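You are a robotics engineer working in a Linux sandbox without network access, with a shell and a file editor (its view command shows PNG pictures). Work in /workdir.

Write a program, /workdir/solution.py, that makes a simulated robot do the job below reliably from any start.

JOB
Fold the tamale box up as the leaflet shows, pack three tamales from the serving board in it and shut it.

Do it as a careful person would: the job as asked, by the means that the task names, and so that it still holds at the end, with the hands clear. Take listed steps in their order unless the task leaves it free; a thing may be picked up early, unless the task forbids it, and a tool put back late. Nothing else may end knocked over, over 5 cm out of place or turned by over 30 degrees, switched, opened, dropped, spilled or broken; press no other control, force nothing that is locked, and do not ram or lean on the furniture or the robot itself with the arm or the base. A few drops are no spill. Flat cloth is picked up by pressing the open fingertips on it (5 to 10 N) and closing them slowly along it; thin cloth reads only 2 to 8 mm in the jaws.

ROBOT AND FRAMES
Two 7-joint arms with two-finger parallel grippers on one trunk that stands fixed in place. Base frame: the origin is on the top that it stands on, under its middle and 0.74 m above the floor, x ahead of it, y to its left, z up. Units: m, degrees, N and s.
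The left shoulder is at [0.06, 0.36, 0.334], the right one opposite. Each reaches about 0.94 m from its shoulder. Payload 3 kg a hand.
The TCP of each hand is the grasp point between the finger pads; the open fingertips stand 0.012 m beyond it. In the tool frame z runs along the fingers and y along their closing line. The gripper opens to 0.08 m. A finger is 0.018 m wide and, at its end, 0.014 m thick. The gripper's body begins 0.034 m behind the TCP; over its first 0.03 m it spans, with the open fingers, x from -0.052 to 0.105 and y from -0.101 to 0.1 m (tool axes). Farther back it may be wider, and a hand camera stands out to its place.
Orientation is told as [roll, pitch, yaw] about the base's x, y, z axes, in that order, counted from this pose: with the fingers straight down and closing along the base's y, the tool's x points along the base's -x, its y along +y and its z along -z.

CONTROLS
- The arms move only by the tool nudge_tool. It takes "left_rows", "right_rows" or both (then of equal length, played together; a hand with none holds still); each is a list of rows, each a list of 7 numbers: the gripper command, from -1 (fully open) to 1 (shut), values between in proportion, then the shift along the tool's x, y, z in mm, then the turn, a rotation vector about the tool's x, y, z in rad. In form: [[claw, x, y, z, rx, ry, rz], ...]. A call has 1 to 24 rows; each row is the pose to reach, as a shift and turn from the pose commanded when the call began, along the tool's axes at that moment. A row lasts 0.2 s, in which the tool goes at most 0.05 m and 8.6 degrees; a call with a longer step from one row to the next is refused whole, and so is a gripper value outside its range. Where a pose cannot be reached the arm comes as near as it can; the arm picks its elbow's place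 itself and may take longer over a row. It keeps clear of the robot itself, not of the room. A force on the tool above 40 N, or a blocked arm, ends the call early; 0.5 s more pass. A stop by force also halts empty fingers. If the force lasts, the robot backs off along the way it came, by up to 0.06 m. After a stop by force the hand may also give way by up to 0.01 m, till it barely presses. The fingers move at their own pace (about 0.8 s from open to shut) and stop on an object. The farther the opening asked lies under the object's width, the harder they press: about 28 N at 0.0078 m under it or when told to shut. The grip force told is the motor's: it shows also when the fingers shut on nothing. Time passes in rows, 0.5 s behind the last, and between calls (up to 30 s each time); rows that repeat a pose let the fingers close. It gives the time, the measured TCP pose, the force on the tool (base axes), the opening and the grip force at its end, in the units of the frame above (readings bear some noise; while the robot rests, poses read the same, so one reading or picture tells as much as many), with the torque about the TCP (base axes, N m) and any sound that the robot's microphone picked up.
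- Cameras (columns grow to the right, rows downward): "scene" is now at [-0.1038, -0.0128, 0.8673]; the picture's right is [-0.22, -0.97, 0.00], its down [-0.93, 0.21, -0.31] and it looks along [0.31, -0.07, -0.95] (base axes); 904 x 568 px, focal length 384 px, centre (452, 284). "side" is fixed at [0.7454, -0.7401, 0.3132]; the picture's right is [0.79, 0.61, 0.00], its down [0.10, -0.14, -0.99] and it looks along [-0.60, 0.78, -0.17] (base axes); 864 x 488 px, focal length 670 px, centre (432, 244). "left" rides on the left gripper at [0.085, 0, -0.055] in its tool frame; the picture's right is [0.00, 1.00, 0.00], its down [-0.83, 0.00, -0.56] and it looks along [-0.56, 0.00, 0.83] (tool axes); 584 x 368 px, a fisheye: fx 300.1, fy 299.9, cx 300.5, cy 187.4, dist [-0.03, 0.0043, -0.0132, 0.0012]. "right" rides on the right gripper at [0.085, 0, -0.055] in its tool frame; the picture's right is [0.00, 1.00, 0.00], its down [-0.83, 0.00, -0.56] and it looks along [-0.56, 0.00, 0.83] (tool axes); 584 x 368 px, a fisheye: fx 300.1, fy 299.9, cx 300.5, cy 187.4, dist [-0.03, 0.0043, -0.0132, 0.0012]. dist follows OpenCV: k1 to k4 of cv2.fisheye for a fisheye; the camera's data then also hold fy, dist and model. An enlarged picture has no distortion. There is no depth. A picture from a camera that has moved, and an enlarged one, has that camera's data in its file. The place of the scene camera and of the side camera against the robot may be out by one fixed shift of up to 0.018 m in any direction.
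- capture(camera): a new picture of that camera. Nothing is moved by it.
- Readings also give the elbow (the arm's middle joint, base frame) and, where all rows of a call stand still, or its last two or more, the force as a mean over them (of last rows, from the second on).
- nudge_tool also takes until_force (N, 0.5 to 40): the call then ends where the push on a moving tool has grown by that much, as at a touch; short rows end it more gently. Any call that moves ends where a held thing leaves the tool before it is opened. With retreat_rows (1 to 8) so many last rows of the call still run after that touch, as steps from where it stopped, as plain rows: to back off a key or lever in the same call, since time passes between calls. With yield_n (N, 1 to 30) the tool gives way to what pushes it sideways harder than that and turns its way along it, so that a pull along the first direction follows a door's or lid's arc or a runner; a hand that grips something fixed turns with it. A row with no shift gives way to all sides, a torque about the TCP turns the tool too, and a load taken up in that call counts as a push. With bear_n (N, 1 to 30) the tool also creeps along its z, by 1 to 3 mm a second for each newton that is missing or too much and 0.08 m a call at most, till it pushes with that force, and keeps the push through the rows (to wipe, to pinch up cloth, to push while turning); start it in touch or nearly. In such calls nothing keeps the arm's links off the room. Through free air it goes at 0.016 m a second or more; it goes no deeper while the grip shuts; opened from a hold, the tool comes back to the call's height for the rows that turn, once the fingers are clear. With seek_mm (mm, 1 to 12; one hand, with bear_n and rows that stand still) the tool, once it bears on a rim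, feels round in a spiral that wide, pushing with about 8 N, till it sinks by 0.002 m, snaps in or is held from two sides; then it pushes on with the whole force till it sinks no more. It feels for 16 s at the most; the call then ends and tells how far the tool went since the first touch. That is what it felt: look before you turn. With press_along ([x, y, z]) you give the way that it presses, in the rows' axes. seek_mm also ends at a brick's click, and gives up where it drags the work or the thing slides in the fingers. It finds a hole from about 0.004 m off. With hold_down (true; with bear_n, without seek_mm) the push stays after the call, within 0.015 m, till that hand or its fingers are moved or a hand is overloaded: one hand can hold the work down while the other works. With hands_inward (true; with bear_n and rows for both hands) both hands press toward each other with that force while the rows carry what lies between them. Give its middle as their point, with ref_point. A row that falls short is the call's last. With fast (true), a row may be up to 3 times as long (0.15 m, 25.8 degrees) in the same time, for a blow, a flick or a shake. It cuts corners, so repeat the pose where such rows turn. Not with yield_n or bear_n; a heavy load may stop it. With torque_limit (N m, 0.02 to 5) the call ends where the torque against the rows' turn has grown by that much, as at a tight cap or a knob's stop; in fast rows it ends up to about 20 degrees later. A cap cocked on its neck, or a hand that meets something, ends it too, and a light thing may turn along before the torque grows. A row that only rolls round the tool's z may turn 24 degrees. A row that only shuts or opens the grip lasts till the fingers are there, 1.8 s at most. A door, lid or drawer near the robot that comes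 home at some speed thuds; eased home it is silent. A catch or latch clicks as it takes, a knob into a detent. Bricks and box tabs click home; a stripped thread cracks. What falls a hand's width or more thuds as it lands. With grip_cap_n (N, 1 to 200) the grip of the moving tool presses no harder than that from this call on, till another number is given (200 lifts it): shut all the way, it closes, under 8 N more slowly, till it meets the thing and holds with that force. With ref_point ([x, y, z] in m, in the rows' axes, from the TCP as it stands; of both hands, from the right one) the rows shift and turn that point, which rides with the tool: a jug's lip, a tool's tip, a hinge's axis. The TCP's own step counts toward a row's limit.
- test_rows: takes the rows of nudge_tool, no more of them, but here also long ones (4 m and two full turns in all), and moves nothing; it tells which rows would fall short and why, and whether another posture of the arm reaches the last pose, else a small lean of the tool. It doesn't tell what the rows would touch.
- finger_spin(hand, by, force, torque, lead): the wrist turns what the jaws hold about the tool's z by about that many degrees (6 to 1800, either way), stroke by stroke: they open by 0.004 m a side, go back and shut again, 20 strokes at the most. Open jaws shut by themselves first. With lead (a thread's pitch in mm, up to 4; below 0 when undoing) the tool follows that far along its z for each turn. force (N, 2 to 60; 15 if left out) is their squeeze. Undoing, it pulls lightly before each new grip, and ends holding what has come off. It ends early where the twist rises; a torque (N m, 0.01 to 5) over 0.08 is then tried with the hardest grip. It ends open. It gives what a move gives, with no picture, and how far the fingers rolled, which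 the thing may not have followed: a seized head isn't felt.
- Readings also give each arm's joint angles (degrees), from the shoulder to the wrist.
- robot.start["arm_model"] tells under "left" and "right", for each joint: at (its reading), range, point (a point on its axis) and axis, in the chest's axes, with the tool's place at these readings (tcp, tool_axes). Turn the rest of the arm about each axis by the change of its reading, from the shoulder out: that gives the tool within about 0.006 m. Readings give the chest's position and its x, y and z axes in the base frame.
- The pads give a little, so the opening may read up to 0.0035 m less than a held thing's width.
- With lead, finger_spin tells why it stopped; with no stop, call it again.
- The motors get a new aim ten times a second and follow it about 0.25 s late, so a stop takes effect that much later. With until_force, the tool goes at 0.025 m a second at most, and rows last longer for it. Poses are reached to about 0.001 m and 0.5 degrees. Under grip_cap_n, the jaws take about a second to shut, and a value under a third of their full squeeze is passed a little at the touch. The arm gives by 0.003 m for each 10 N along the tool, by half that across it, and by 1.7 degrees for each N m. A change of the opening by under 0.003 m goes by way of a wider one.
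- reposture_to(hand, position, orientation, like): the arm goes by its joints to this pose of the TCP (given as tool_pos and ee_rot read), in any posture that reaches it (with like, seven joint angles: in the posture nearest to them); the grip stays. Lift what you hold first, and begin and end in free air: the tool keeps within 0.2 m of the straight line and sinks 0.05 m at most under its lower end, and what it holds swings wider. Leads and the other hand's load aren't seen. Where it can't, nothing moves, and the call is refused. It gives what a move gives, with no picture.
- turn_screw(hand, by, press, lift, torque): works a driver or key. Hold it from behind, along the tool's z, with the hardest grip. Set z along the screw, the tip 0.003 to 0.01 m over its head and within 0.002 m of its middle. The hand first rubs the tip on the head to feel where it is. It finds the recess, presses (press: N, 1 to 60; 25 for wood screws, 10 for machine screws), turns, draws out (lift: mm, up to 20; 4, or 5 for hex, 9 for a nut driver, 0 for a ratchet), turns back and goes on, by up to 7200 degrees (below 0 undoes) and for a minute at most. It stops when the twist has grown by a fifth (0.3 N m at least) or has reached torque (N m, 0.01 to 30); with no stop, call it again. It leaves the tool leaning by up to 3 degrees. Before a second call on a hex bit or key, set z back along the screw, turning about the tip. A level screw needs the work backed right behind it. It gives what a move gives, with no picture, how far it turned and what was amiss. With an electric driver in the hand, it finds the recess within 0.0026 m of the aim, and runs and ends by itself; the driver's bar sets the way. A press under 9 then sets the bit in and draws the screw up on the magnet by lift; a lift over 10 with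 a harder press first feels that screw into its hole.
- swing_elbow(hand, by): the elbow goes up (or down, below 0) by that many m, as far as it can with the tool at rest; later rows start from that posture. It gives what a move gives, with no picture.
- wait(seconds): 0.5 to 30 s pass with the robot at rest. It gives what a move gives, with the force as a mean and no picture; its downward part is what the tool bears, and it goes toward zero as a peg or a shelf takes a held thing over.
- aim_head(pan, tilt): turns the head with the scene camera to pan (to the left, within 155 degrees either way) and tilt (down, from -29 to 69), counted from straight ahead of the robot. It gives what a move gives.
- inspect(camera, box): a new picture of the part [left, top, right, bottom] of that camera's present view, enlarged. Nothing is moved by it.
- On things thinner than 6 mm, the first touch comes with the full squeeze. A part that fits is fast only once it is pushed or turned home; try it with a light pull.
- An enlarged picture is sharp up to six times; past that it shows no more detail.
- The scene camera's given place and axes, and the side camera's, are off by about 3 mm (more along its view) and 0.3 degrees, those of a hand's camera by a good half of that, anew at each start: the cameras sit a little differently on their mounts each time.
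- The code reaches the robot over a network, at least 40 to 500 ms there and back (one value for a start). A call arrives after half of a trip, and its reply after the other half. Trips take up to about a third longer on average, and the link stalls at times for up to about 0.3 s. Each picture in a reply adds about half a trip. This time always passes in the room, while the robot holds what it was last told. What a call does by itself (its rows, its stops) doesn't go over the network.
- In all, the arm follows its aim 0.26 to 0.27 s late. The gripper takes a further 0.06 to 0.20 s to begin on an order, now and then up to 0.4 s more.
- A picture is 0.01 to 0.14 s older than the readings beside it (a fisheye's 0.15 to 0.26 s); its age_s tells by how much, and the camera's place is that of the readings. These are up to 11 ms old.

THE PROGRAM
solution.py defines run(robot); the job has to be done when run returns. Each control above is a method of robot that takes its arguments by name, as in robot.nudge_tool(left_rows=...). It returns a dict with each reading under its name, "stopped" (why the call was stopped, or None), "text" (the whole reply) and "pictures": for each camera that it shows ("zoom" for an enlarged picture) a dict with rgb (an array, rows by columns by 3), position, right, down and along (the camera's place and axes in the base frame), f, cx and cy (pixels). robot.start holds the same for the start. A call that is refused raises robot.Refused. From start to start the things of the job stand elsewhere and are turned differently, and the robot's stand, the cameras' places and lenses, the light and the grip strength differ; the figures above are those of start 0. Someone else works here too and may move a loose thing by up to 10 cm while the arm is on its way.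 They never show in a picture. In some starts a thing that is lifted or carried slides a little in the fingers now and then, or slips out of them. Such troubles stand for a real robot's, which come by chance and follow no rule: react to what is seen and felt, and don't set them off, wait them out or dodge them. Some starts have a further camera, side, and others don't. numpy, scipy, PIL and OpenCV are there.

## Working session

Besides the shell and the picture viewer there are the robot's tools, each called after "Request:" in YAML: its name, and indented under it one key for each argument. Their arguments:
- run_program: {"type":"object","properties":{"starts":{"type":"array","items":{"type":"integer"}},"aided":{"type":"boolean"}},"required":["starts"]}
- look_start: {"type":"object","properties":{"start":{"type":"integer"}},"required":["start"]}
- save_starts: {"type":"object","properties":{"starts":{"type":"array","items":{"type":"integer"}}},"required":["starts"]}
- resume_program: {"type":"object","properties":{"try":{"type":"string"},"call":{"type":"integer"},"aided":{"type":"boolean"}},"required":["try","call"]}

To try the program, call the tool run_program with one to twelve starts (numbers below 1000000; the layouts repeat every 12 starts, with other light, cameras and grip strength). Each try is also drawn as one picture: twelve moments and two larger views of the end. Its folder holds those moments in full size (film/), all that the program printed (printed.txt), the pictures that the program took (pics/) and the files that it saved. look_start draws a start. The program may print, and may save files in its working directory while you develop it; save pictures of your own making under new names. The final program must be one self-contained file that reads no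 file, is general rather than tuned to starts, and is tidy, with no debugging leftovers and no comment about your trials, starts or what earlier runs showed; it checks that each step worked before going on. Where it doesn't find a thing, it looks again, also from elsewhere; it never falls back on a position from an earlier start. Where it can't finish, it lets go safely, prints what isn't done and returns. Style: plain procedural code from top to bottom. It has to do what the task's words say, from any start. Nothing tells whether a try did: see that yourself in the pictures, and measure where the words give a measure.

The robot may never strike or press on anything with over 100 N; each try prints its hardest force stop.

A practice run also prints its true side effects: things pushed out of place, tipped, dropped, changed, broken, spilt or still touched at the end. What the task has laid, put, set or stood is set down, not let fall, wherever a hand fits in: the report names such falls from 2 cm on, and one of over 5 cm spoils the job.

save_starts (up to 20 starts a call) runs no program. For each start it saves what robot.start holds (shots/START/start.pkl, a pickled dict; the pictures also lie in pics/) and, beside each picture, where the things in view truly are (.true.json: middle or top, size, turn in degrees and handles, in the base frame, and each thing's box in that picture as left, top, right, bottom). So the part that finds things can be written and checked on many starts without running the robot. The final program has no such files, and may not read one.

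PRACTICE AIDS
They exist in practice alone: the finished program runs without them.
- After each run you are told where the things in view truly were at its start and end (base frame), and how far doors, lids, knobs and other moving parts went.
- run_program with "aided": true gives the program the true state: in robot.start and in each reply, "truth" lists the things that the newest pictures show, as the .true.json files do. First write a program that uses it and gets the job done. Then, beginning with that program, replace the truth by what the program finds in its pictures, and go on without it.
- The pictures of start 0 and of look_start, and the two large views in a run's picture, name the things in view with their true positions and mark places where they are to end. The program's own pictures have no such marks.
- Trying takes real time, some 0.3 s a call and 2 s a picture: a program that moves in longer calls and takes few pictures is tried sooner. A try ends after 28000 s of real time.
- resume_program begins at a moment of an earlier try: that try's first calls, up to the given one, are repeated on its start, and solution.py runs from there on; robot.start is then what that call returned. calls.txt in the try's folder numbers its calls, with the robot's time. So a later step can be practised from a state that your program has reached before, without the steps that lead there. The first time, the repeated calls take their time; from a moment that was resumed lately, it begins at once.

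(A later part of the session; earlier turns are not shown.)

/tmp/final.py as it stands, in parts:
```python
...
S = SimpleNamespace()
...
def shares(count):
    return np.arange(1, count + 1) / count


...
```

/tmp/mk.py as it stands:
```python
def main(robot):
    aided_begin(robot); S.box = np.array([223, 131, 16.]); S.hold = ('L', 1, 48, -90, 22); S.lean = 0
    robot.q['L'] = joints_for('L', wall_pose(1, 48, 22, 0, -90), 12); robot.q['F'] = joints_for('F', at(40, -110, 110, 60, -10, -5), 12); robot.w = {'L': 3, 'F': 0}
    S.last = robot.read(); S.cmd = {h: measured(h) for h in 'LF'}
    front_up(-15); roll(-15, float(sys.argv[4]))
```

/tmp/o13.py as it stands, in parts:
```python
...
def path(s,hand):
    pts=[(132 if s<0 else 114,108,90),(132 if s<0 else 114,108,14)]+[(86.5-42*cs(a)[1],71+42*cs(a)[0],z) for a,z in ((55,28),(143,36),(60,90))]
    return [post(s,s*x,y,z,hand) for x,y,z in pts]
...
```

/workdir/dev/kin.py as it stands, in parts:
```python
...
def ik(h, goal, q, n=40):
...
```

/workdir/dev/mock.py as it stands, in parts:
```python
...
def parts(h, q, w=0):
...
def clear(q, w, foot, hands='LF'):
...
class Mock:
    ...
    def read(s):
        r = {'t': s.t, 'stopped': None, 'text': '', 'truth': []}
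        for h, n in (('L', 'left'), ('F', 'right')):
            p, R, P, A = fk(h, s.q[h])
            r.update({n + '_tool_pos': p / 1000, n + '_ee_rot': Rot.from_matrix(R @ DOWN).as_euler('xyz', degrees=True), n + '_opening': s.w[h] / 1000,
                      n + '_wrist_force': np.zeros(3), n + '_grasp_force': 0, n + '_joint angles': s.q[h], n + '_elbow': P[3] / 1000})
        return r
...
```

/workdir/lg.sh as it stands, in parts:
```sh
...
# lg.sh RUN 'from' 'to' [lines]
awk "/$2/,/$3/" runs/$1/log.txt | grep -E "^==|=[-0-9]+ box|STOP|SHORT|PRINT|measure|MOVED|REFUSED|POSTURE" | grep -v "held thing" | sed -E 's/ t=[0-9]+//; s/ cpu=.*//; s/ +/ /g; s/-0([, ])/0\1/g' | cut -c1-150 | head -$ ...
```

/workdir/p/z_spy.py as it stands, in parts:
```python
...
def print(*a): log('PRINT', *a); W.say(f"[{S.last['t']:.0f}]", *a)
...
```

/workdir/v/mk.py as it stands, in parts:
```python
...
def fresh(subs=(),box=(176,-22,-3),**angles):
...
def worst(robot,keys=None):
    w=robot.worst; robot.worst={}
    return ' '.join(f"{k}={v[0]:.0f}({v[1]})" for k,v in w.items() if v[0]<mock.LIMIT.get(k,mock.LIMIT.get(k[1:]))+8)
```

```bash
cd /workdir && grep -h -E "leaflet" runs/100_start134/log.txt runs/099_start122/log.txt runs/100_start137/log.txt | cut -c1-170; cat v/mock2.py | head -50; python3 v/mock2.py 2>&1 | tail -30
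```

```text
   leaflet [316.0 190.5 0.0]
push_leaflet:797 t=38 F=161,22,19 f=-0,-1,0 w=79.9 |  box=138,144,9
push_leaflet:798 t=42 F=219,14,20 f=-2,0,3 w=79.9 | MOVED box leaflet [36.0 -1.0 0.0] box=138,144,9
push_leaflet:799 t=45 F=143,-128,242 f=-0,0,0 w=79.9 |  box=138,144,9
push_leaflet:800 t=48 F=126,-428,302 f=1,-0,1 w=79.9 |  box=138,144,9
   leaflet [352.5 190.5 0.2]
fold_back_ear:1075 t=312 go L  | MOVED box leaflet [2.0 0.0 0.0] box=189,78,-1
fold_back_ear:1076 t=313 L=117,111,13 f=-0,-0,1 w=0.0 | MOVED box leaflet [8.0 0.0 0.0] box=189,78,-1
shut:1559 t=1146 L=39,259,60 f=-1,1,0 w=0.1 | flap=66 MOVED box leaflet [3.0 1.0 0.0] box=245,-41,-2
   leaflet [315.0 190.5 -0.2]
push_leaflet:797 t=32 F=162,20,19 f=1,-0,-1 w=80.0 |  box=138,144,9
push_leaflet:798 t=36 F=221,13,19 f=-2,-0,3 w=80.0 | MOVED box leaflet [37.0 -1.0 0.0] box=138,144,9
push_leaflet:799 t=39 F=143,-128,242 f=0,-0,-0 w=80.0 |  box=138,144,9
push_leaflet:800 t=41 F=130,-426,300 f=-0,-0,0 w=80.0 |  box=138,144,9
   leaflet [353.0 190.5 -0.2]
fold_back_ear:1072 t=280 L=113,110,12 f=-0,-0,0 w=0.0 | F=44 Fbe=-2 MOVED box leaflet [6.0 0.0 0.0] box=174,69,4
   leaflet [355.5 240.0 -3.3]
push_leaflet:797 t=33 F=141,109,18 f=0,0,-0 w=80.0 |  box=189,141,-4
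push_leaflet:798 t=36 F=185,110,18 f=-1,-0,3 w=80.0 | MOVED box leaflet [25.0 2.0 0.0] box=189,141,-4
push_leaflet:799 t=40 F=119,-94,239 f=1,-0,-0 w=80.0 |  box=189,141,-4
push_leaflet:800 t=42 F=173,-392,299 f=1,-0,-1 w=80.0 |  box=189,141,-4
   leaflet [381.5 238.5 -3.3]
"""kinematic dry run of the final code with stubbed vision"""
import sys,pickle; sys.path.insert(0,'/workdir/dev')
import mock, numpy as np
from scipy.spatial.transform import Rotation as Rot
def between(a, b, t): return a[0] + (b[0] - a[0]) * t, a[1] @ Rot.from_rotvec(Rot.from_matrix(a[1].T @ b[1]).as_rotvec() * t).as_matrix()
mock.between=between; mock.DOWN=np.diag([-1.,1,-1])
exec(open('/tmp/final.py').read())
robot=mock.Mock(372); robot.start['arm_model']=pickle.load(open('/workdir/shots/0/start.pkl','rb'))['arm_model']
def caller():
    f = sys._getframe(2)
    while f.f_code.co_name in ('move_one', 'grip', 'move', 'go', 'aside', 'lift', 'carry'): f = f.f_back
    return f'{f.f_code.co_name}:{f.f_lineno}'
_move,_go=move,go
def move(**k):
    MODE[0]=None if sys._getframe(1).f_code.co_name in('carry','level_tray') or sys._getframe(2).f_code.co_name in('carry','level_tray') else 'move'; _move(**k); bad=robot.report()
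    if bad: print(caller(),bad)
def go(*a):
    MODE[0]='go'; _go(*a); bad=robot.report()
    if bad: print(caller(),'go',bad)
def find_blank(): place((139,133,6))
look=close_look=lambda *a:None
calibrate=lambda v:True
LEAF=[None,(340,200,0)]
find_leaflet=lambda v:LEAF.pop()
TYP=dict(far=64,near=80,back=35,flap=57,near_front_ear=-18,near_back_ear=-18)
def locate(*a):
    for k in a:
        if k in TYP and not (S.box[k]>55 and 'ear' in k) and not (k=='back' and (S.box['lid']>80 or S.box[k]==10)): S.box[k]=TYP[k]
_release=release
def release():
    lean=S.hold['lean']; _release()
    if S.box['front']<80: S.box['x']-=12
_note=robot.note
def note(hands):
    _note(hands)
    if not hasattr(S,'box'): return
    marks=placed(frames(S.box)); marks=marks[marks[:,2]>8]
    if len(marks) and MODE[0]:
        for h in hands:
            b=mock.parts(h,robot.q[h],robot.w[h])['hand']; b=b if MODE[0]=='go' else b[:20]
            D=np.linalg.norm(b[:,None,:3]-marks[None],axis=2)-b[:,None,3]; d=D.min()
            if d<robot.worst.get(h+'card',(99,))[0]: robot.worst[h+'card']=(d,MODE[0]+str(D.min(1).argmin()))
robot.note=note; MODE=[None]; mock.LIMIT['card']=6
follow_slip=locate
has_moved=lambda h:False
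_opening=opening
def opening(h):
    w=_opening(h); return 33.5 if abs(w-24)<.01 else max(w,2.6)
TAM=[({1,-1,0},[]),({1,-1},[(14,-195,5)]),({1},[(155,-195,0)]),(set(),[(235,-195,0)])]
sort_tamales=lambda v:TAM.pop()
bear:53 Fcard=4(move5)
raise_panel:928 arms=12(hand/l7)
raise_panel:931 arms=10(hand/hand)
raise_panel:935 arms=14(hand/l7)
== pack three tamales 808
   wander [ 42. -11.  -3.]
lay_tamale:1126 Lcard=1(move7)
lay_tamale:1130 Lcard=1(move7)
   wander [ -5. -14. -38.]
   wander [ 70. -16.  23.]
lay_tamale:1126 Lcard=1(move1)
lay_tamale:1130 Lcard=1(move1)
spread_tamales:1453 Lcard=2(move0)
spread_tamales:1454 Lcard=2(move0)
spread_tamales:1455 Lcard=2(move0)
   wander [  6. -31. 123.]
lay_tamale:1126 Lcard=2(move0)
lay_tamale:1130 Lcard=2(move0)
   wander [50.  3. 21.]
== shut the box 945
   wander [52.  6.  7.]
shut:1558 go Llim=3(j4)
shut:1559 Llim=3(j4) Lcard=-5(move16)
shut:1560 Llim=4(j4) Lcard=3(move16)
shut:1571 Fself=50(strip/l2)
shut:1581 Fcard=-1(move6)
shut:1582 Fcard=5(move6)
shut:1583 Lcard=5(move0)
   wander [-70. -16. -96.]
The box is folded, packed with three tamales and shut.
```

```bash
cd /workdir && export OMP_NUM_THREADS=1 && sed -i 's/mock.Mock(372)/mock.Mock(float(sys.argv[1]) if len(sys.argv)>1 else 372)/' v/mock2.py && python3 v/mock2.py 352 2>&1 | grep -E "leaf|^==" | cut -c1-150; grep -n "leaf\|LIMIT" dev/mock.py | cut -c1-220; tail -12 v/mock2.py
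```

```text
push_leaflet:797 Flim=5(j7)
push_leaflet:798 Fleaf=-11(hand) Flim=6(j7)
push_leaflet:799 Fleaf=12(hand)
== raise the far wall 76
== crease the far wall 149
== raise the near wall 175
== fold the far back ear in 247
pinch:960 Lleaf=0(hand)
pinch:962 Lleaf=2(hand)
pinch:963 Lleaf=4(hand)
ready_for_back_ear:1202 Lleaf=7(hand)
release:1009 Lleaf=6(hand)
release:1011 Lleaf=10(hand)
fold_back_ear:1075 go Lleaf=2(hand)
fold_back_ear:1076 Lleaf=1(hand)
fold_back_ear:1077 Lleaf=6(hand)
== fold the near back ear in 311
== fold the front ears in 358
fold_front_ears:1266 Lleaf=6(hand)
fold_front_ears:1269 Lleaf=6(hand)
hold_for_front:1256 Lleaf=1(hand) Llim=6(j4)
bear:53 Lleaf=0(hand)
== crease the front 424
== raise the front 451
== roll the front over 468
roll_front:1340 Lleaf=1(hand)
release:1009 Lleaf=8(hand)
release:1011 Lleaf=9(hand)
== raise the back wall 521
== fold the flap 575
== raise the back wall again 604
== fold the near wing 633
== fold the far wing 732
skim_table:882 Lleaf=1(hand)
skim_table:883 Lleaf=-3(hand)
skim_table:885 Lleaf=-4(hand)
raise_panel:910 Lleaf=-4(hand)
raise_panel:916 Lleaf=5(hand)
raise_panel:916 Lleaf=6(hand)
raise_panel:916 Lleaf=7(hand)
raise_panel:923 Lleaf=7(hand)
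raise_panel:925 Lleaf=9(hand)
raise_panel:935 arms=14(hand/l7) Lleaf=11(hand)
== pack three tamales 808
lay_tamale:1126 Lleaf=5(hand) Lcard=1(move7)
lay_tamale:1130 Lleaf=5(hand) Lcard=1(move7)
== shut the box 945
shut:1559 Lleaf=4(hand) Llim=3(j4) Lcard=-5(move16)
shut:1560 Lleaf=8(hand) Llim=4(j4) Lcard=3(move16)
36:        out[h + 'leaf'] = (e.min(), a[h][1][e.argmin()])
43:LIMIT = {'base': 52, 'arms': 25, 'pole': 24, 'self': 53, 'leaf': 12, 'lim': 6, 'tray': 3, 'table': 8}
97:        bad = [f"{k}={v[0]:.0f}({v[1]})" for k, v in s.worst.items() if v[0] < LIMIT.get(k, LIMIT.get(k[1:]))]
def opening(h):
    w=_opening(h); return 33.5 if abs(w-24)<.01 else max(w,2.6)
TAM=[({1,-1,0},[]),({1,-1},[(14,-195,5)]),({1},[(155,-195,0)]),(set(),[(235,-195,0)])]
sort_tamales=lambda v:TAM.pop()
fit_tamale=lambda v,x,y,yaw:((x,y,22,yaw,0),.1)
find_tamales=lambda v,x,y,r:[(x,y,0)]
def bear(h,n): move_one(h,[shifted(S.aim[h],z=-3)])
_achieve=achieve
def achieve(what,step,least):
    print('==',what,int(robot.t)); S.clicks=2; _achieve(what,step,least)
    if len(sys.argv)>1 and sys.argv[1]=='letgo': print('  let_go'); let_go()
run(robot)
```

```bash
cd /workdir && for r in runs/0[6-9]*_* runs/100_*; do [ -f $r/log.txt ] || continue; n=${r##*start}; l=$(grep -m1 "^   leaflet" $r/log.txt); [ -n "$l" ] && echo "$((n%12)) $n $l"; done | sort -n -k1,1 -k2,2 -u | awk '{a[$1]=a[$1] " " $2 ":" $4 "," $5 "," $6} END{for(k in a) print k, a[k]}' | sort -n | cut -c1-260; sed -n 1,45p dev/mock.py | cut -c1-200
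```

```text
0  12:None,, 36:None,, 48:None,, 72:None,,
1  13:[365.0,203.0,0.5] 37:[365.0,203.0,0.5] 49:[365.0,203.0,0.0] 73:[364.0,204.5,0.2]
2  14:[315.0,190.5,0.0] 38:[316.0,190.5,0.0] 50:[315.5,190.5,0.0] 62:[316.5,189.0,-0.2] 74:[315.5,192.0,-0.2] 86:[315.5,189.0,0.0] 122:[316.0,190.5,-0.4] 134:[316.0,190.5,0.0]
3  15:[387.5,208.0,-4.2] 39:[387.0,208.0,-4.2] 75:[387.5,208.0,-4.2]
4  16:[353.0,203.0,18.0] 40:[351.5,203.0,17.6] 76:[352.0,203.0,17.6]
5  17:[356.0,238.5,-3.3] 41:[356.5,238.5,-3.3] 53:[356.5,238.5,-3.3] 65:[355.5,238.5,-3.3] 137:[355.5,240.0,-3.3]
6  18:[363.5,224.5,-7.3] 42:[364.5,224.5,-7.3] 78:[364.0,226.0,-7.3]
7  19:[370.0,187.0,-2.7] 43:[369.5,188.5,-2.5] 79:[370.5,187.0,-2.7]
8  20:[394.5,198.5,-10.5] 44:[395.5,198.5,-10.4] 80:[396.0,198.5,-10.2]
9  21:[350.0,171.0,-0.2] 45:[349.5,172.5,0.0] 81:[350.5,171.0,0.0]
10  22:None,, 46:None,, 82:None,, 106:None,,
11  23:None,, 47:None,, 59:None,, 71:None,, 131:None,,
"""kinematic stand-in: python3 dev/mock.py eN [foot] ; prints clearances per tagged move (canonical frame, m=+1)"""
import sys; sys.path.insert(0, '/workdir/dev')
from kin import *
HAND = np.array([[0, y, -57, 23] for y in np.linspace(-77, 77, 9)] + [[0, y, -82, 28] for y in np.linspace(-72, 72, 7)] + [[-36, 0, -60, 17], [90, 0, -62, 16], [65, 0, -72, 9], [40, 0, -82, 12], [-30,
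def parts(h, q, w=0):
    p, R, P, A = fk(h, q); out = {}
    def cap(n, a, b, r): out[n] = np.array([np.r_[x, r] for x in np.linspace(a, b, max(2, int(np.linalg.norm(b - a) / 22)))])
    u = (P[2] - P[1]) / np.linalg.norm(P[2] - P[1]); f = A[4] * np.sign(A[4] @ (P[4] - P[3])); side = -A[5] if h == 'L' else A[5]
    cap('col', P[0] - [0, 0, 300], P[0], 62); cap('l2', P[1] - 60 * A[1], P[1] + 60 * A[1], 60); cap('l3', P[1], P[2] - 70 * u, 60)
    cap('elb', P[3] - 55 * A[3], P[3] + 55 * A[3], 58); cap('fore', P[4] - 310 * f, P[4] - 210 * f, 58)
    cap('strip', P[4] - 200 * f + 70 * side, P[4] - 60 * f + 80 * side, 28); cap('wrist', P[4] + 70 * side, P[4] - 10 * side, 50)
    z = R[:, 2]; cap('l7', p - 260 * z, p - 140 * z, 44)
    def ring(n, c, a, r):
        e = np.cross(a, [0.3, 0.5, 0.8]); e /= np.linalg.norm(e); t = np.linspace(0, 6.283, 10, endpoint=False)[:, None]
        out[n] = np.vstack([out[n], np.c_[c + (r - 14) * (np.cos(t) * e + np.sin(t) * np.cross(a, e)), np.full(10, 14)]])
    H = np.vstack([HAND[:-1], [[0, s * (w / 2 + 7), zz, 9] for s in (1, -1) for zz in (3, -12, -26)]])
    out['hand'] = np.c_[H[:, :3] @ R.T + p, H[:, 3]]
    return out
def flat(d, keys=None):
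    keys = keys or list(d); return np.vstack([d[k] for k in keys]), sum(([k] * len(d[k]) for k in keys), [])
def near(a, b):
    D = np.linalg.norm(a[0][:, None, :3] - b[0][None, :, :3], axis=2) - a[0][:, None, 3] - b[0][None, :, 3]
    i, j = np.unravel_index(D.argmin(), D.shape); return D[i, j], a[1][i] + '/' + b[1][j]
POLES = (np.vstack([np.c_[np.linspace([0, 0, 0], [-104, s * 20, 867], 45), np.full(45, 13)] for s in (1, -1)] + [[[0, 0, z, 37] for z in (10, 35, 60, 85)]]), [''] * 94)
TRAY = {'box': None}
RIM = np.array([[x, -72, 50, 4] for x in np.linspace(-87, 87, 16)] + [[s * 86.5, y, 52, 2] for s in (1, -1) for y in np.linspace(-70, 72, 14)], float)
def clear(q, w, foot, hands='LF'):
    d = {h: parts(h, q[h], w[h]) for h in 'LF'}; a = {h: flat(d[h]) for h in 'LF'}
    out = {'arms': near(a['L'], a['F'])}
    for h in hands:
        out[h + 'base'] = near(a[h], flat(d['L' if h == 'F' else 'F'], ['col']))
        out[h + 'pole'] = near(a[h], POLES)
        out[h + 'self'] = near(flat(d[h], ['strip', 'wrist', 'l7', 'hand']), flat(d[h], ['col', 'l2', 'l3']))
        b = a[h][0]; zc = np.clip((b[:, 2] + 0.5 * (b[:, 0] - foot)) / 1.25, 0, 265)
        e = np.linalg.norm(b[:, :3] - np.c_[foot + 0.5 * zc, np.clip(b[:, 1], -40, 420), zc], axis=1) * np.where((b[:, 0] > foot + 0.5 * b[:, 2]) & (b[:, 2] < 265) & (b[:, 1] > -40), -1, 1) - b[:, 3]
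        out[h + 'leaf'] = (e.min(), a[h][1][e.argmin()])
        if TRAY['box'] is not None:
            bx = TRAY['box'](); c_, s_ = np.cos(np.radians(bx[2])), np.sin(np.radians(bx[2])); rim = RIM.copy(); rim[:, :2] = RIM[:, :2] @ [[c_, s_], [-s_, c_]] + bx[:2]
            body = d[h]['hand'][:20]; out[h + 'tray'] = near((body, ['body'] * 16 + ['black', 'cam', 'arm', 'arm']), (rim, [''] * len(rim)))
        out[h + 'table'] = ((d[h]['hand'][:20, 2] - d[h]['hand'][:20, 3]).min(), '')
        m = np.minimum(q[h] - LO, HI - q[h]); out[h + 'lim'] = (m.min(), f'j{m.argmin() + 1}')
    return out
LIMIT = {'base': 52, 'arms': 25, 'pole': 24, 'self': 53, 'leaf': 12, 'lim': 6, 'tray': 3, 'table': 8}
class Mock:
    class Refused(Exception): pass
```

```bash
cd /workdir && grep -h -B0 "MOVED box leaflet" runs/08[3-8]_start{14,38,50,62,74,86}/log.txt runs/09[4-9]_start122/log.txt 2>/dev/null | grep -v push_leaflet | cut -c1-170; echo; awk '/== shut the box/,/END/' runs/100_start134/log.txt | sed -E 's/ t=[0-9]+//; s/ cpu=.*//; s/ +/ /g; s/-0([, ])/0\1/g' | cut -c1-140; awk '/== shut the box/,/END/' runs/100_start106/log.txt | sed -E 's/ t=[0-9]+//; s/ cpu=.*//; s/ +/ /g; s/-0([, ])/0\1/g' | cut -c1-140
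```

```text
--
pinch:905 t=164 L=104,-44,25 f=0,-0,1 w=56.1 | MOVED box leaflet [4.0 -1.0 0.0] box=163,119,7
--
--
--
--
--
skim_table:843 t=294 F=-15,-211,12 f=0,1,0 w=0.1 | MOVED box leaflet [2.0 0.0 0.0] box=228,132,16
--
--
raise_front:1180 t=336 F=-15,-76,90 f=0,-3,-2 w=2.7 | N=71 Ffe=89 Nfe=87 front=84 rim=13 inner=-7 back=2 MOVED box leaflet [3.0 0.0 0.0] box=225,132,15 tilt=2
--
--
pinch:959 t=332 L=87,46,18 f=-1,-0,-0 w=72.2 | MOVED box leaflet [8.0 0.0 0.0] box=235,62,13
--
--
let_go:1135 t=276 L=90,-36,24 f=-1,-0,1 w=2.6 | MOVED box leaflet [19.0 -11.0 0.0] box=204,131,8 tilt=1
release:1009 t=278 L=100,-39,22 f=-1,-0,1 w=60.3 | F=66 MOVED box leaflet [9.0 -1.0 0.0] box=203,131,8
--
--
pinch:960 t=339 L=89,-40,20 f=-0,1,1 w=71.6 | MOVED box leaflet [11.0 0.0 0.0] box=231,66,12
--
pinch:960 t=531 L=90,-40,23 f=-1,0,1 w=71.8 | MOVED box leaflet [5.0 -1.0 0.0] box=238,63,14
--
--
fold_back_ear:1067 t=284 L=110,112,82 f=0,1,0 w=0.0 | Fbe=88 MOVED box leaflet [5.0 0.0 0.0] box=187,75,-1
--
pinch:960 t=342 L=89,-39,20 f=0,-0,0 w=71.7 | MOVED box leaflet [9.0 -1.0 0.0] box=235,56,11
--
--
fold_back_ear:1072 t=280 L=113,110,12 f=-0,-0,0 w=0.0 | F=44 Fbe=-2 MOVED box leaflet [6.0 0.0 0.0] box=174,69,4

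== shut the box.2
 measure #109 S share=0.95 err [-0.1 -1.4 -0.1] back=25(25) lid=-0(-1)
 measure #109 S share=0.76 err [0.2 -1.3 -0.7] back=10(25) lid=16(-1)
 measure #109 S share=0.73 err [0.1 -1.4 -0.2] back=119(25) lid=81(-1)
 measure #109 S share=0.56 err [0.1 -1.4 -0.3] back=-2(25) lid=48(-1)
 measure #109 S share=0.78 err [0.0 -1.5 -0.3] back=95(25) lid=92(-1)
shut:1551 L=82,235,270 f=0,0,0 w=0.1 F=236,-349,280 f=0,0,0 w=77.8 | box=245,-41,-2
shut:1552 go F | box=245,-41,-2
 measure #111 SF share=0.95 err [0.3 -1.2 0.0] 
 measure #111 SF share=0.26 tipped=20(0) back=0 err [3.3 -7.7 1.5 25.5] 
shut:1554 F=90,-85,11 f=0,0,0 w=77.8 | box=245,-41,-2
shut:1558 go L | box=245,-41,-2
shut:1559 L=39,259,60 f=-1,1,0 w=0.1 | flap=66 MOVED box leaflet [3.0 1.0 0.0] box=245,-41,-2
shut:1560 L=40,63,175 f=0,1,0 w=0.1 | lid=9 flap=64 box=246,-43,-3
shut:1562 L=15,8,121 f=0,1,1 w=0.1 | back=90 lid=48 box=245,-43,-3
shut:1568 L=15,45,104 f=0,0,1 w=77.9 | box=245,-43,-3
shut:1571 F=90,-124,87 f=-1,1,-1 w=77.8 | box=245,-43,-3
shut:1572 L=15,46,65 f=0,1,1 w=68.7 | lid=61 box=245,-45,-3
 measure #113 SF share=0.94 err [0.1 -1.7 -0.2] 
shut:1577 F=90,-90,98 f=0,0,0 w=77.8 | box=245,-45,-3
shut:1579 F=90,-79,86 f=0,-1,0 w=77.8 | flap=82 box=245,-45,-3
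shut:1579 F=90,-70,83 f=0,-2,1 w=77.9 | flap=99 box=245,-45,-3
shut:1579 F=90,-63,83 f=0,-2,0 w=77.9 | flap=111 box=245,-45,-3
shut:1581 L=15,46,63 f=0,1,2 w=68.7 F=91,-67,71 f=0,-2,0 w=77.9 | lid=68 flap=108 box=245,-45,-3
shut:1581 L=15,44,61 f=0,2,1 w=68.2 F=90,-68,61 f=0,-2,0 w=77.9 | Nbe=90 back=87 lid=75 flap=102 box=246,-46,-1
shut:1581 L=16,44,59 f=0,3,1 w=67.6 F=91,-70,51 f=0,-2,0 w=77.7 | Fbe=89 lid=79 flap=98 box=247,-46,-1
shut:1582 F=90,-114,112 f=-1,0,0 w=77.7 | flap=95 box=247,-46,-1
shut:1583 L=15,43,51 f=0,1,3 w=64.7 | back=89 lid=92 flap=88 box=246,-46,-1
shut:1584 L=15,49,54 f=0,0,0 w=75.5 | box=246,-46,-1
shut:1585 L=14,49,123 f=0,-1,0 w=75.5 | box=246,-46,-1
shut:1586 go L | box=246,-46,-1
shut:1587 go F | box=246,-46,-1
 measure #114 S share=0.99 err [0.4 -1.5 -0.0] back=88(88) lid=94(93)
 measure #114 S share=0.99 err [0.4 -1.5 -0.0] back=88(88) lid=94(93)
 measure #114 S share=0.88 err [0.5 3.0 -0.2] back=121(88) lid=76(93)
 measure #114 S share=0.99 err [0.4 -1.5 -0.0] back=88(88) lid=94(93)
 measure #114 S share=0.99 err [0.4 -1.5 -0.0] back=88(88) lid=94(93)
PRINT The box is folded, packed with three tamales and shut.
END F=89 N=89 Ffe=90 Nfe=90 Fbe=90 Nbe=90 front=90 rim=88 inner=92 back=88 lid=93 Fw=95 Nw=95 flap=87 box=246,-46,-1
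== shut the box.5
 measure #112 S share=0.81 err [2.3 -0.5 0.5] back=22(24) lid=2(-1)
 measure #112 S share=0.49 err [2.6 -0.6 0.3] back=-3(24) lid=38(-1)
 measure #112 S share=0.64 err [2.5 -0.6 0.5] back=121(24) lid=82(-1)
 measure #112 S share=0.48 err [2.6 -0.6 0.4] back=-9(24) lid=47(-1)
 measure #112 S share=0.61 err [2.5 -0.6 0.5] back=94(24) lid=98(-1)
shut:1551 L=80,236,270 f=0,0,0 w=0.0 F=225,-351,280 f=0,0,0 w=78.3 | box=249,-44,-1
shut:1552 go F | box=249,-44,-1
 measure #114 SF share=0.75 err [2.2 -0.8 0.5] 
 measure #114 SF share=0.25 tipped=24(0) back=0 err [3.6 -2.6 3.6 29.8] 
shut:1554 F=90,-83,12 f=0,0,0 w=78.3 | box=249,-44,-1
shut:1558 go L | box=249,-44,-1
shut:1559 L=39,262,52 f=0,0,0 w=0.0 | box=249,-44,-1
shut:1560 L=40,64,176 f=0,2,0 w=0.0 | lid=9 box=250,-44,-2
shut:1562 L=15,8,121 f=1,1,1 w=0.0 | back=90 lid=48 box=248,-44,-2
shut:1568 L=15,45,104 f=0,1,1 w=77.5 | box=248,-44,-2
shut:1571 F=90,-125,88 f=0,0,-1 w=78.3 | box=248,-44,-2
shut:1572 L=15,48,66 f=0,1,1 w=68.8 | lid=60 box=248,-47,-3
 measure #116 SF share=0.57 err [-1.4 -0.9 0.7] 
 measure #116 SF share=0.57 err [-1.4 -0.9 0.7] 
PRINT (moved) shut the box
shut:1576 L=15,47,66 f=0,0,1 w=68.8 | box=246,-49,-3
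shut:1577 F=90,-90,99 f=0,0,0 w=78.3 | box=246,-49,-3
shut:1579 F=91,-78,86 f=0,-1,1 w=78.3 | flap=84 box=246,-49,-3
shut:1579 F=90,-70,83 f=0,-2,0 w=78.4 | back=88 lid=64 flap=94 box=246,-49,-3
shut:1579 F=91,-63,83 f=0,-3,1 w=78.4 | flap=106 box=246,-49,-3
shut:1581 L=15,46,64 f=0,2,2 w=68.8 F=91,-65,72 f=0,-2,0 w=78.4 | lid=69 box=245,-49,-3
shut:1581 L=15,45,61 f=0,2,1 w=68.0 F=90,-69,61 f=0,-2,0 w=78.4 | lid=76 flap=101 box=246,-50,-2
shut:1581 L=15,44,59 f=0,2,0 w=68.1 F=90,-69,51 f=0,-3,2 w=78.4 | lid=79 box=246,-50,-2
shut:1582 F=90,-112,112 f=0,0,1 w=78.3 | flap=94 box=246,-50,-2
shut:1583 L=16,43,51 f=1,0,1 w=65.2 | lid=93 Fw=93 flap=87 box=246,-51,-2
shut:1584 L=15,49,53 f=0,0,0 w=76.1 | box=246,-51,-2
shut:1585 L=15,50,124 f=0,0,1 w=76.1 | box=246,-51,-2
shut:1586 go L | box=246,-51,-2
shut:1587 go F | box=246,-51,-2
 measure #117 S share=0.73 err [2.8 4.6 0.5] back=117(88) lid=81(93)
 measure #117 S share=0.86 err [2.6 -0.7 0.6] back=88(88) lid=97(93)
 measure #117 S share=0.73 err [2.8 4.6 0.5] back=118(88) lid=81(93)
 measure #117 S share=0.86 err [2.6 -0.8 0.6] back=88(88) lid=97(93)
 measure #117 S share=0.85 err [2.6 -0.2 0.5] back=88(88) lid=97(93)
PRINT The box is folded, packed with three tamales and shut.
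END F=89 N=89 Ffe=90 Nfe=90 Fbe=90 Nbe=90 front=90 rim=81 inner=98 back=88 lid=93 Fw=93 Nw=90 flap=87 box=246,-51,-2
```

```bash
cd /workdir && cat v/o1.py | head -40; sed -n 45,100p dev/mock.py | cut -c1-180; sed -n 4p dev/mock.py
```

```text
"""search hand angles for the back ears on the table"""
import sys,time; sys.path.insert(0,'/workdir/v')
from mk import *
import kin
from scipy.optimize import minimize
g,robot=fresh(box=(200,80,0)); S=g['S']; cs=g['cs']; X,Y,Z=np.eye(3)
LIM=dict(mock.LIMIT,card=3)
def sweep(side,wall,angles):
    def post(a,gap=0,h=16):
        c,n=cs(wall-14*max(0,a-90)/80); up,inward=np.array([side*c,0,n]),np.array([-side*n,0,c])
        c,n=cs(a); along,face=c*Y+n*inward,n*Y-c*inward
        return g['against'](np.array([side*86.5,71,1.5])+h*up+40*along+(1.5+gap)*face,[face],*angles)
    g0=8 if side>0 else 20
    return [post(0,g0,85),post(0,g0,55),post(0,g0,15),post(40,0,15),post(65),post(90),post(130),post(175)]
def score(folder,side,v,verbose=False):
    holder='L' if folder=='F' else 'F'
    g['place'](v[:3]); S.box.update(far=64,near=80,far_front_ear=68,near_front_ear=64,far_back_ear=0,near_back_ear=90 if side>0 else -18)
    path=sweep(side,64 if side>0 else 80,v[3:6]); hp=g['against']([v[7],v[8],2],[Z],*v[9:12])
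    q={folder:g['joints_for'](folder,path[0],v[6])}; up=g['shifted'](hp,z=80); q[holder]=g['joints_for'](holder,up,v[12])
    w={'L':0,'F':0}; worst={}
    marks=g['placed'](g['frames'](S.box)); marks=marks[(marks[:,2]>30)]
    def note(qq,hands):
        for k,val in mock.clear(qq,w,360,hands).items():
            if k not in worst or val[0]<worst[k][0]: worst[k]=val
        for h in hands:
            b=mock.parts(h,qq[h])['hand']; b=b if h==holder else b[:20]
            d=(np.linalg.norm(b[:,None,:3]-marks[None],axis=2)-b[:,None,3]).min()
            if d<worst.get(h+'card',(999,))[0]: worst[h+'card']=(d,'')
    note({holder:q[holder],folder:robot.q[folder]},holder)
    q[holder]=kin.ik(holder,hp,q[holder])
    if q[holder] is None: return 1e3
    for i,p in enumerate(path):
        q[folder]=kin.ik(folder,p,q[folder])
        if q[folder] is None: return 1e3
        note(q,'LF' if i==0 else folder)
    m={k:(val[0]-LIM.get(k,LIM.get(k[1:])))*(2 if 'lim' in k else 1) for k,val in worst.items()}
    if verbose: print(' '.join(f'{k}={val[0]:.0f}({val[1]})' for k,val in worst.items() if m[k]<20),{h:np.round(q[h]).astype(int).tolist() for h in q})
    return sum(np.exp(-min(x,60)/8) if x>-16 else np.exp(2)*(1+(-16-x)/8) for x in m.values())
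def search(f,v0,sig,lo,hi,n=22,pop=30,seed=0):
    r=np.random.default_rng(seed); v=np.array(v0,float); sig=np.array(sig,float); best=(f(v),v)
    class Refused(Exception): pass
    def __init__(s, foot=350):
        s.q = {'L': np.array([25.11, 8.71, 4.27, 111.68, -0.74, 59.64, 29.68]), 'F': np.array([1.94, -18.21, 4.53, 147.43, 1.82, 50.75, 5.11])}
        s.w = {'L': 80, 'F': 80}; s.t = 0; s.foot = foot; s.worst = {}; s.start = s.read()
    def read(s):
        r = {'t': s.t, 'stopped': None, 'text': '', 'truth': []}
        for h, n in (('L', 'left'), ('F', 'right')):
            p, R, P, A = fk(h, s.q[h])
            r.update({n + '_tool_pos': p / 1000, n + '_ee_rot': Rot.from_matrix(R @ DOWN).as_euler('xyz', degrees=True), n + '_opening': s.w[h] / 1000,
                      n + '_wrist_force': np.zeros(3), n + '_grasp_force': 0, n + '_joint angles': s.q[h], n + '_elbow': P[3] / 1000})
        return r
    def note(s, hands):
        for k, v in clear(s.q, s.w, s.foot, hands).items():
            if k not in s.worst or v[0] < s.worst[k][0]: s.worst[k] = v
    def nudge_tool(s, left_rows=None, right_rows=None, **kw):
        rows = {h: r for h, r in (('L', left_rows), ('F', right_rows)) if r}; base = {h: fk(h, s.q[h])[:2] for h in rows}; last = None
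        for i in range(len(next(iter(rows.values())))):
            for h in rows:
                r = rows[h][i]; p, R = base[h]; goal = (p + R @ r[1:4], R @ Rot.from_rotvec(r[4:]).as_matrix()); cur = fk(h, s.q[h])[:2]
                n = 1 + int(np.linalg.norm(goal[0] - cur[0]) / 15)
                for t in np.linspace(0, 1, n + 1)[1:]:
                    q = ik(h, between(cur, goal, t), s.q[h])
                    if q is None: s.worst[h + 'lim'] = (-99, 'ik')
                    else: s.q[h] = q
                s.w[h] = (1 - r[0]) * 40
            s.t += 0.2
            qq = np.r_[s.q['L'], s.q['F']]
            if last is None or np.abs(qq - last).max() > 1.5: s.note(list(rows)); last = qq
        s.note(list(rows)); s.t += 0.9
        return s.read()
    def wait(s, seconds): s.t += seconds + 0.5; return s.read()
    def capture(s, camera): return s.read()
    def swing_elbow(s, hand, by):
        h = 'L' if hand == 'left' else 'F'; goal = fk(h, s.q[h])[:2]; z = lambda q: fk(h, q)[2][3][2]; want = z(s.q[h]) + 1000 * by
        prev = None; extra = {}
        for k in range(150):
            v = np.linalg.svd(jac(h, s.q[h])[2])[2][-1]; v = v * (np.sign(v[6] - v[4]) * -np.sign(by) if prev is None else np.sign(v @ prev)); prev = v
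            q = ik(h, goal, s.q[h] + 3 * v)
            if (z(s.q[h]) - want) * np.sign(by) > -5: break
            if by > 0 and z(q) < z(s.q[h]) + 0.15 * (abs(v[0]) < 0.6): extra = {'out of reach': 1}; break
            s.q[h] = q
            if k % 3 == 0: s.note([h])
        s.t += 1.3; return {**s.read(), **extra}
    def reposture_to(s, hand, position, orientation, like):
        h = 'L' if hand == 'left' else 'F'; goal = (1000 * np.array(position), Rot.from_euler('xyz', orientation, degrees=True).as_matrix() @ DOWN)
        q1 = ik(h, goal, like); q0 = s.q[h]
        a = fk(h, q0)[0]; dev = np.zeros(3)
        for t in np.linspace(0, 1, 20):
            s.q[h] = q0 + t * (q1 - q0); s.note([h]); d = fk(h, s.q[h])[0] - a - t * (goal[0] - a); dev = max(dev, d, key=np.linalg.norm)
        if np.linalg.norm(dev) > 40: print('   wander', np.round(dev))
        s.t += 4; return s.read()
    def report(s):
        bad = [f"{k}={v[0]:.0f}({v[1]})" for k, v in s.worst.items() if v[0] < LIMIT.get(k, LIMIT.get(k[1:]))]
        s.worst = {}; return ' '.join(bad)
if __name__ == '__main__':
    exec(open('/workdir/dev/base.py').read()); exec(open('/workdir/dev/ops.py').read()); exec(open(f'/workdir/dev/{sys.argv[1]}.py').read())
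HAND = np.array([[0, y, -57, 23] for y in np.linspace(-77, 77, 9)] + [[0, y, -82, 28] for y in np.linspace(-72, 72, 7)] + [[-36, 0, -60, 17], [90, 0, -62, 16], [65, 0, -72, 9], [40, 0, -82, 12], [-30, -30, -125, 28]], float)
```

```bash
cd /workdir && export OMP_NUM_THREADS=1 && cat > v/o3.py <<'E'
import sys,itertools; sys.path.insert(0,'/workdir/v')
from mk import *
import kin
g,robot=fresh(box=(245,-42,-2),far=90,near=90,far_front_ear=90,near_front_ear=90,far_back_ear=90,near_back_ear=90,front=90,rim=86,inner=94,far_wing=95,near_wing=95,flap=57); S=g['S']
def trial(x,yaw,lx,ly,elbow,back,box=(245,-42,-2),s=128):
    g['place'](box); S.box.update(back=back,lid=0)
    st=g['behind_lid'](back-3,0,x,s,yaw,lx,ly)
    q={'L':g['joints_for']('L',g['shifted'](st,y=22,z=60),elbow),'F':robot.q['F']}; worst={}
    for p in (g['shifted'](st,y=22,z=60),g['shifted'](st,y=22),st):
        q['L']=kin.ik('L',p,q['L'])
        if q['L'] is None: return None
        for k,v in mock.clear(q,{'L':0,'F':0},352,'L').items():
            if k not in worst or v[0]<worst[k][0]: worst[k]=v
    m=g['placed'](g['frames'](S.box)); b=mock.parts('L',q['L'])['hand'][:20]
    worst['card']=((np.linalg.norm(b[:,None,:3]-m[None],axis=2)-b[:,None,3]).min(),'')
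    return worst
def show(w): return ' '.join(f'{k}={w[k][0]:.0f}{w[k][1] if "lim" in k else ""}' for k in ('Llim','Lself','Lleaf','Ltable','card')) if w else 'ik'
if __name__=='__main__':
    print('now',show(trial(39,-95,18,16,35,24)),'|',show(trial(39,-95,18,16,35,35)))
    res=[]
    for x,yaw,lx,ly,e in itertools.product((30,45,60),(-30,0,30),(18,26,34),(28,36),(15,35)):
        w=trial(x,yaw,lx,ly,e,24)
        if w: res.append((min(2*(w['Llim'][0]-4),w['Lself'][0]-53,w['Lleaf'][0]-5,w['card'][0]*2),(x,yaw,lx,ly,e),show(w)))
    for r in sorted(res,reverse=True)[:22]: print(round(r[0]),r[1],r[2])
E
python3 v/o3.py
```

```text
now Llim=3j4 Lself=51 Lleaf=-11 Ltable=77 card=-2 | Llim=3j4 Lself=58 Lleaf=4 Ltable=109 card=-5
3 (45, 30, 26, 28, 15) Llim=7j4 Lself=88 Lleaf=8 Ltable=73 card=7
3 (45, 30, 26, 28, 35) Llim=6j4 Lself=79 Lleaf=8 Ltable=73 card=7
3 (60, 30, 18, 36, 15) Llim=5j4 Lself=77 Lleaf=10 Ltable=57 card=16
2 (45, 30, 26, 36, 35) Llim=5j4 Lself=75 Lleaf=7 Ltable=61 card=10
2 (45, 30, 26, 36, 15) Llim=7j4 Lself=83 Lleaf=7 Ltable=61 card=10
2 (60, 30, 18, 28, 15) Llim=5j4 Lself=79 Lleaf=11 Ltable=71 card=12
1 (60, 0, 18, 36, 15) Llim=5j4 Lself=77 Lleaf=12 Ltable=40 card=1
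0 (30, 30, 34, 36, 15) Llim=9j4 Lself=90 Lleaf=5 Ltable=58 card=4
0 (30, 30, 34, 36, 35) Llim=7j4 Lself=86 Lleaf=5 Ltable=58 card=4
0 (60, 30, 18, 28, 35) Llim=4j4 Lself=66 Lleaf=11 Ltable=71 card=12
0 (30, 30, 26, 36, 15) Llim=4j4 Lself=72 Lleaf=20 Ltable=61 card=-0
-1 (30, 30, 34, 28, 35) Llim=9j4 Lself=92 Lleaf=5 Ltable=65 card=-0
-1 (30, 30, 34, 28, 15) Llim=9j4 Lself=96 Lleaf=5 Ltable=65 card=-0
-1 (60, 0, 26, 28, 15) Llim=10j4 Lself=99 Lleaf=4 Ltable=53 card=6
-1 (60, 0, 26, 28, 35) Llim=9j4 Lself=93 Lleaf=4 Ltable=53 card=6
-1 (60, 30, 18, 36, 35) Llim=3j4 Lself=64 Lleaf=10 Ltable=57 card=16
-1 (60, 0, 18, 36, 35) Llim=3j4 Lself=64 Lleaf=12 Ltable=40 card=1
-2 (60, 0, 26, 36, 15) Llim=10j4 Lself=95 Lleaf=3 Ltable=39 card=9
-2 (60, 0, 26, 36, 35) Llim=8j4 Lself=89 Lleaf=3 Ltable=39 card=9
-2 (30, 30, 26, 36, 35) Llim=3j4 Lself=61 Lleaf=20 Ltable=61 card=-0
-3 (45, 30, 18, 36, 15) Llim=3j4 Lself=67 Lleaf=23 Ltable=57 card=4
-4 (45, 30, 18, 28, 15) Llim=2j4 Lself=69 Lleaf=24 Ltable=71 card=0
```

```bash
cd /workdir && export OMP_NUM_THREADS=1 && cat > v/o4.py <<'E'
from o3 import *
bl=g['behind_lid']; shares=g['shares']
def whole(x,yaw,lx,ly,e,back,box,old=False):
    g['place'](box); b0=back-3
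    st=bl(b0,0,x,128,yaw,lx,ly); P=[(back,0,p) for p in (g['shifted'](st,y=22,z=60),g['shifted'](st,y=22),st)]
    if old:
        P+=[(max(back,b0+(91-b0)*t),8*t,bl(b0+(91-b0)*t,8*t,39,min(128,150-30*t),-95,18-5*t*t,16+8*min(1,2*t))) for t in shares(8)]
        P+=[(91,8+40*t,bl(91,8+40*t,39-24*t,120-28*t,-95+95*max(0,1.5*t-.5),13-5*t,24)) for t in shares(12)]
    else:
        P+=[(max(back,b0+(91-b0)*t),8*t,bl(b0+(91-b0)*t,8*t,x,min(128,150-30*t),yaw,lx-(lx-13)*t,ly-(ly-24)*t)) for t in shares(8)]
        P+=[(91,8+40*t,bl(91,8+40*t,x-(x-15)*t,120-28*t,yaw*(1-t),13-5*t,24)) for t in shares(12)]
    P+=[(91,48,g['astride'](48,90,78,24)),(91,62,g['astride'](62,62)),(91,91,g['astride'](91,62))]
    q={'L':g['joints_for']('L',P[0][2],e),'F':g['joints_for']('F',g['ahead'](-76.5,20,-8),30)}; worst={}
    for i,(b,l,p) in enumerate(P):
        q['L']=kin.ik('L',p[:2],q['L']); S.box.update(back=b,lid=l)
        c=mock.clear(q,{'L':0,'F':78},352,'L')
        m=g['placed'](g['frames'](S.box)); bd=mock.parts('L',q['L'])['hand'][:20]
        c['card']=((np.linalg.norm(bd[:,None,:3]-m[None],axis=2)-bd[:,None,3]).min(),'')
        for k,v in c.items():
            if k not in worst or v[0]<worst[k][0]: worst[k]=(v[0],v[1],i)
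    return ' '.join(f'{k}={worst[k][0]:.0f}@{worst[k][2]}' for k in ('Llim','Lself','Lleaf','arms','card'))+f" q={np.round(q['L']).astype(int)}"
print('old',whole(39,-95,18,16,35,24,(245,-42,-2),True))
for v in ((48,30,23,30,30),(50,35,21,30,30),(50,45,21,28,30),(45,45,23,28,30),(55,45,20,26,30)):
    print(v)
    for back,box in ((22,(245,-42,-2)),(22,(252,-42,-4)),(22,(238,-36,1)),(35,(245,-42,-2))): print('   ',back,box,whole(*v,back,box))
E
cd v && python3 o4.py
```

```text
old Llim=3@0 Lself=51@1 Lleaf=-11@1 arms=29@25 card=-2@2 q=[ 26  16  32 154  22  10  34]
(48, 30, 23, 30, 30)
    22 (245, -42, -2) Llim=4@5 Lself=67@4 Lleaf=8@1 arms=29@25 card=7@2 q=[ 23  16  35 154  18   9  37]
    22 (252, -42, -4) Llim=7@5 Lself=85@4 Lleaf=-7@1 arms=29@25 card=7@2 q=[ 22  17  34 153  16  11  36]
    22 (238, -36, 1) Llim=-1@5 Lself=44@4 Lleaf=27@2 arms=29@25 card=7@2 q=[ 23  15  36 156  22   7  38]
    35 (245, -42, -2) Llim=5@0 Lself=72@3 Lleaf=26@1 arms=29@25 card=12@3 q=[ 26  16  33 154  22  10  34]
(50, 35, 21, 30, 30)
    22 (245, -42, -2) Llim=4@5 Lself=64@4 Lleaf=5@1 arms=29@25 card=9@2 q=[ 23  16  35 154  18   9  37]
    22 (252, -42, -4) Llim=7@5 Lself=82@4 Lleaf=-10@1 arms=29@25 card=9@2 q=[ 22  17  34 153  16  11  36]
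    22 (238, -36, 1) Llim=-1@0 Lself=42@4 Lleaf=24@2 arms=29@25 card=9@2 q=[ 22  15  37 157  21   7  39]
    35 (245, -42, -2) Llim=4@0 Lself=68@3 Lleaf=23@1 arms=29@25 card=14@3 q=[ 25  16  33 154  21  10  35]
(50, 45, 21, 28, 30)
    22 (245, -42, -2) Llim=4@4 Lself=66@4 Lleaf=-5@1 arms=29@25 card=9@2 q=[ 21  16  36 155  16   9  39]
    22 (252, -42, -4) Llim=7@5 Lself=84@4 Lleaf=-20@1 arms=29@25 card=9@2 q=[ 19  17  36 154  13  10  38]
    22 (238, -36, 1) Llim=-1@0 Lself=43@4 Lleaf=14@2 arms=29@25 card=9@2 q=[ 21  16  38 157  19   7  40]
    35 (245, -42, -2) Llim=4@0 Lself=70@1 Lleaf=13@1 arms=29@25 card=16@3 q=[ 23  16  35 154  18   9  37]
(45, 45, 23, 28, 30)
    22 (245, -42, -2) Llim=4@5 Lself=66@4 Lleaf=-4@1 arms=29@25 card=8@2 q=[ 21  16  36 155  16   9  39]
    22 (252, -42, -4) Llim=7@5 Lself=84@4 Lleaf=-19@1 arms=29@25 card=8@2 q=[ 19  17  36 154  13  10  38]
    22 (238, -36, 1) Llim=-1@5 Lself=43@4 Lleaf=15@2 arms=29@25 card=8@2 q=[ 21  16  38 157  19   7  40]
    35 (245, -42, -2) Llim=4@0 Lself=71@3 Lleaf=14@1 arms=29@25 card=14@3 q=[ 23  16  35 154  18   9  37]
(55, 45, 20, 26, 30)
    22 (245, -42, -2) Llim=4@4 Lself=70@4 Lleaf=-8@1 arms=29@25 card=11@2 q=[ 20  17  37 155  14   9  41]
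    22 (252, -42, -4) Llim=8@4 Lself=87@4 Lleaf=-22@1 arms=29@25 card=11@2 q=[ 17  18  38 154  10  10  41]
    22 (238, -36, 1) Llim=-0@0 Lself=47@4 Lleaf=11@2 arms=29@25 card=11@2 q=[ 20  16  38 157  18   7  41]
    35 (245, -42, -2) Llim=5@0 Lself=72@1 Lleaf=10@1 arms=29@25 card=17@3 q=[ 22  16  35 155  17   9  38]
```

```bash
cd /workdir && export OMP_NUM_THREADS=1 && sed -i 's/lx-(lx-13)\*t,/lx-(lx-13)*t*t,/' v/o4.py && python3 - <<'E'
s=open('/workdir/v/o4.py').read()
s=s[:s.index("print('old'")]+'''
for v in ((48,30,23,30,25),(50,20,22,30,25),(52,15,22,30,25),(54,20,20,28,25),(48,20,24,28,25)):
    print(v)
    for back,box in ((22,(245,-42,-2)),(22,(252,-42,-4)),(22,(238,-36,1))):
        g['place'](box); x=np.clip(g['tip'](g['pose'](254+v[0],215,60))[0],20,62)
        print('   ',back,box,round(x),whole(x,*v[1:],back,box))
'''
open('/workdir/v/o4.py','w').write(s)
E
cd v && python3 o4.py
```

```text
(48, 30, 23, 30, 25)
    22 (245, -42, -2) 48 Llim=5@0 Lself=72@0 Lleaf=8@1 arms=29@25 card=7@2 q=[-63 -23 130 148  72  30   0]
    22 (252, -42, -4) 32 Llim=6@0 Lself=77@0 Lleaf=8@1 arms=29@25 card=-6@2 q=[-63 -25 128 147  71  32  -2]
    22 (238, -36, 1) 62 Llim=3@0 Lself=60@0 Lleaf=15@2 arms=29@25 card=16@2 q=[-66 -20 133 150  72  26   3]
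(50, 20, 22, 30, 25)
    22 (245, -42, -2) 50 Llim=5@0 Lself=71@0 Lleaf=15@1 arms=29@25 card=3@2 q=[-65 -22 131 148  71  29   1]
    22 (252, -42, -4) 34 Llim=6@0 Lself=75@0 Lleaf=13@1 arms=29@25 card=-11@2 q=[-65 -24 130 147  70  31  -1]
    22 (238, -36, 1) 62 Llim=2@0 Lself=57@0 Lleaf=26@2 arms=29@25 card=13@2 q=[-69 -19 136 151  71  25   4]
(52, 15, 22, 30, 25)
    22 (245, -42, -2) 52 Llim=5@0 Lself=73@0 Lleaf=13@1 arms=29@25 card=3@2 q=[-65 -22 131 148  71  29   1]
    22 (252, -42, -4) 36 Llim=6@0 Lself=77@0 Lleaf=11@1 arms=29@25 card=-12@2 q=[-65 -23 130 147  70  31  -1]
    22 (238, -36, 1) 62 Llim=2@0 Lself=57@0 Lleaf=25@2 arms=29@25 card=12@2 q=[-69 -19 137 151  70  25   4]
(54, 20, 20, 28, 25)
    22 (245, -42, -2) 54 Llim=4@0 Lself=69@0 Lleaf=14@1 arms=29@25 card=5@2 q=[-63 -23 129 148  72  30   0]
    22 (252, -42, -4) 38 Llim=5@0 Lself=73@0 Lleaf=12@1 arms=29@25 card=-10@2 q=[-63 -24 128 147  71  32  -2]
    22 (238, -36, 1) 62 Llim=1@0 Lself=52@0 Lleaf=29@2 arms=29@25 card=11@2 q=[-67 -19 135 150  71  26   4]
(48, 20, 24, 28, 25)
    22 (245, -42, -2) 48 Llim=6@0 Lself=76@0 Lleaf=15@1 arms=29@25 card=3@2 q=[-61 -24 127 148  73  31   0]
    22 (252, -42, -4) 32 Llim=7@0 Lself=81@0 Lleaf=13@1 arms=29@25 card=-12@2 q=[-61 -26 126 147  73  34  -2]
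    22 (238, -36, 1) 62 Llim=3@0 Lself=64@0 Lleaf=24@2 arms=29@25 card=14@2 q=[-64 -21 131 150  73  27   3]
```

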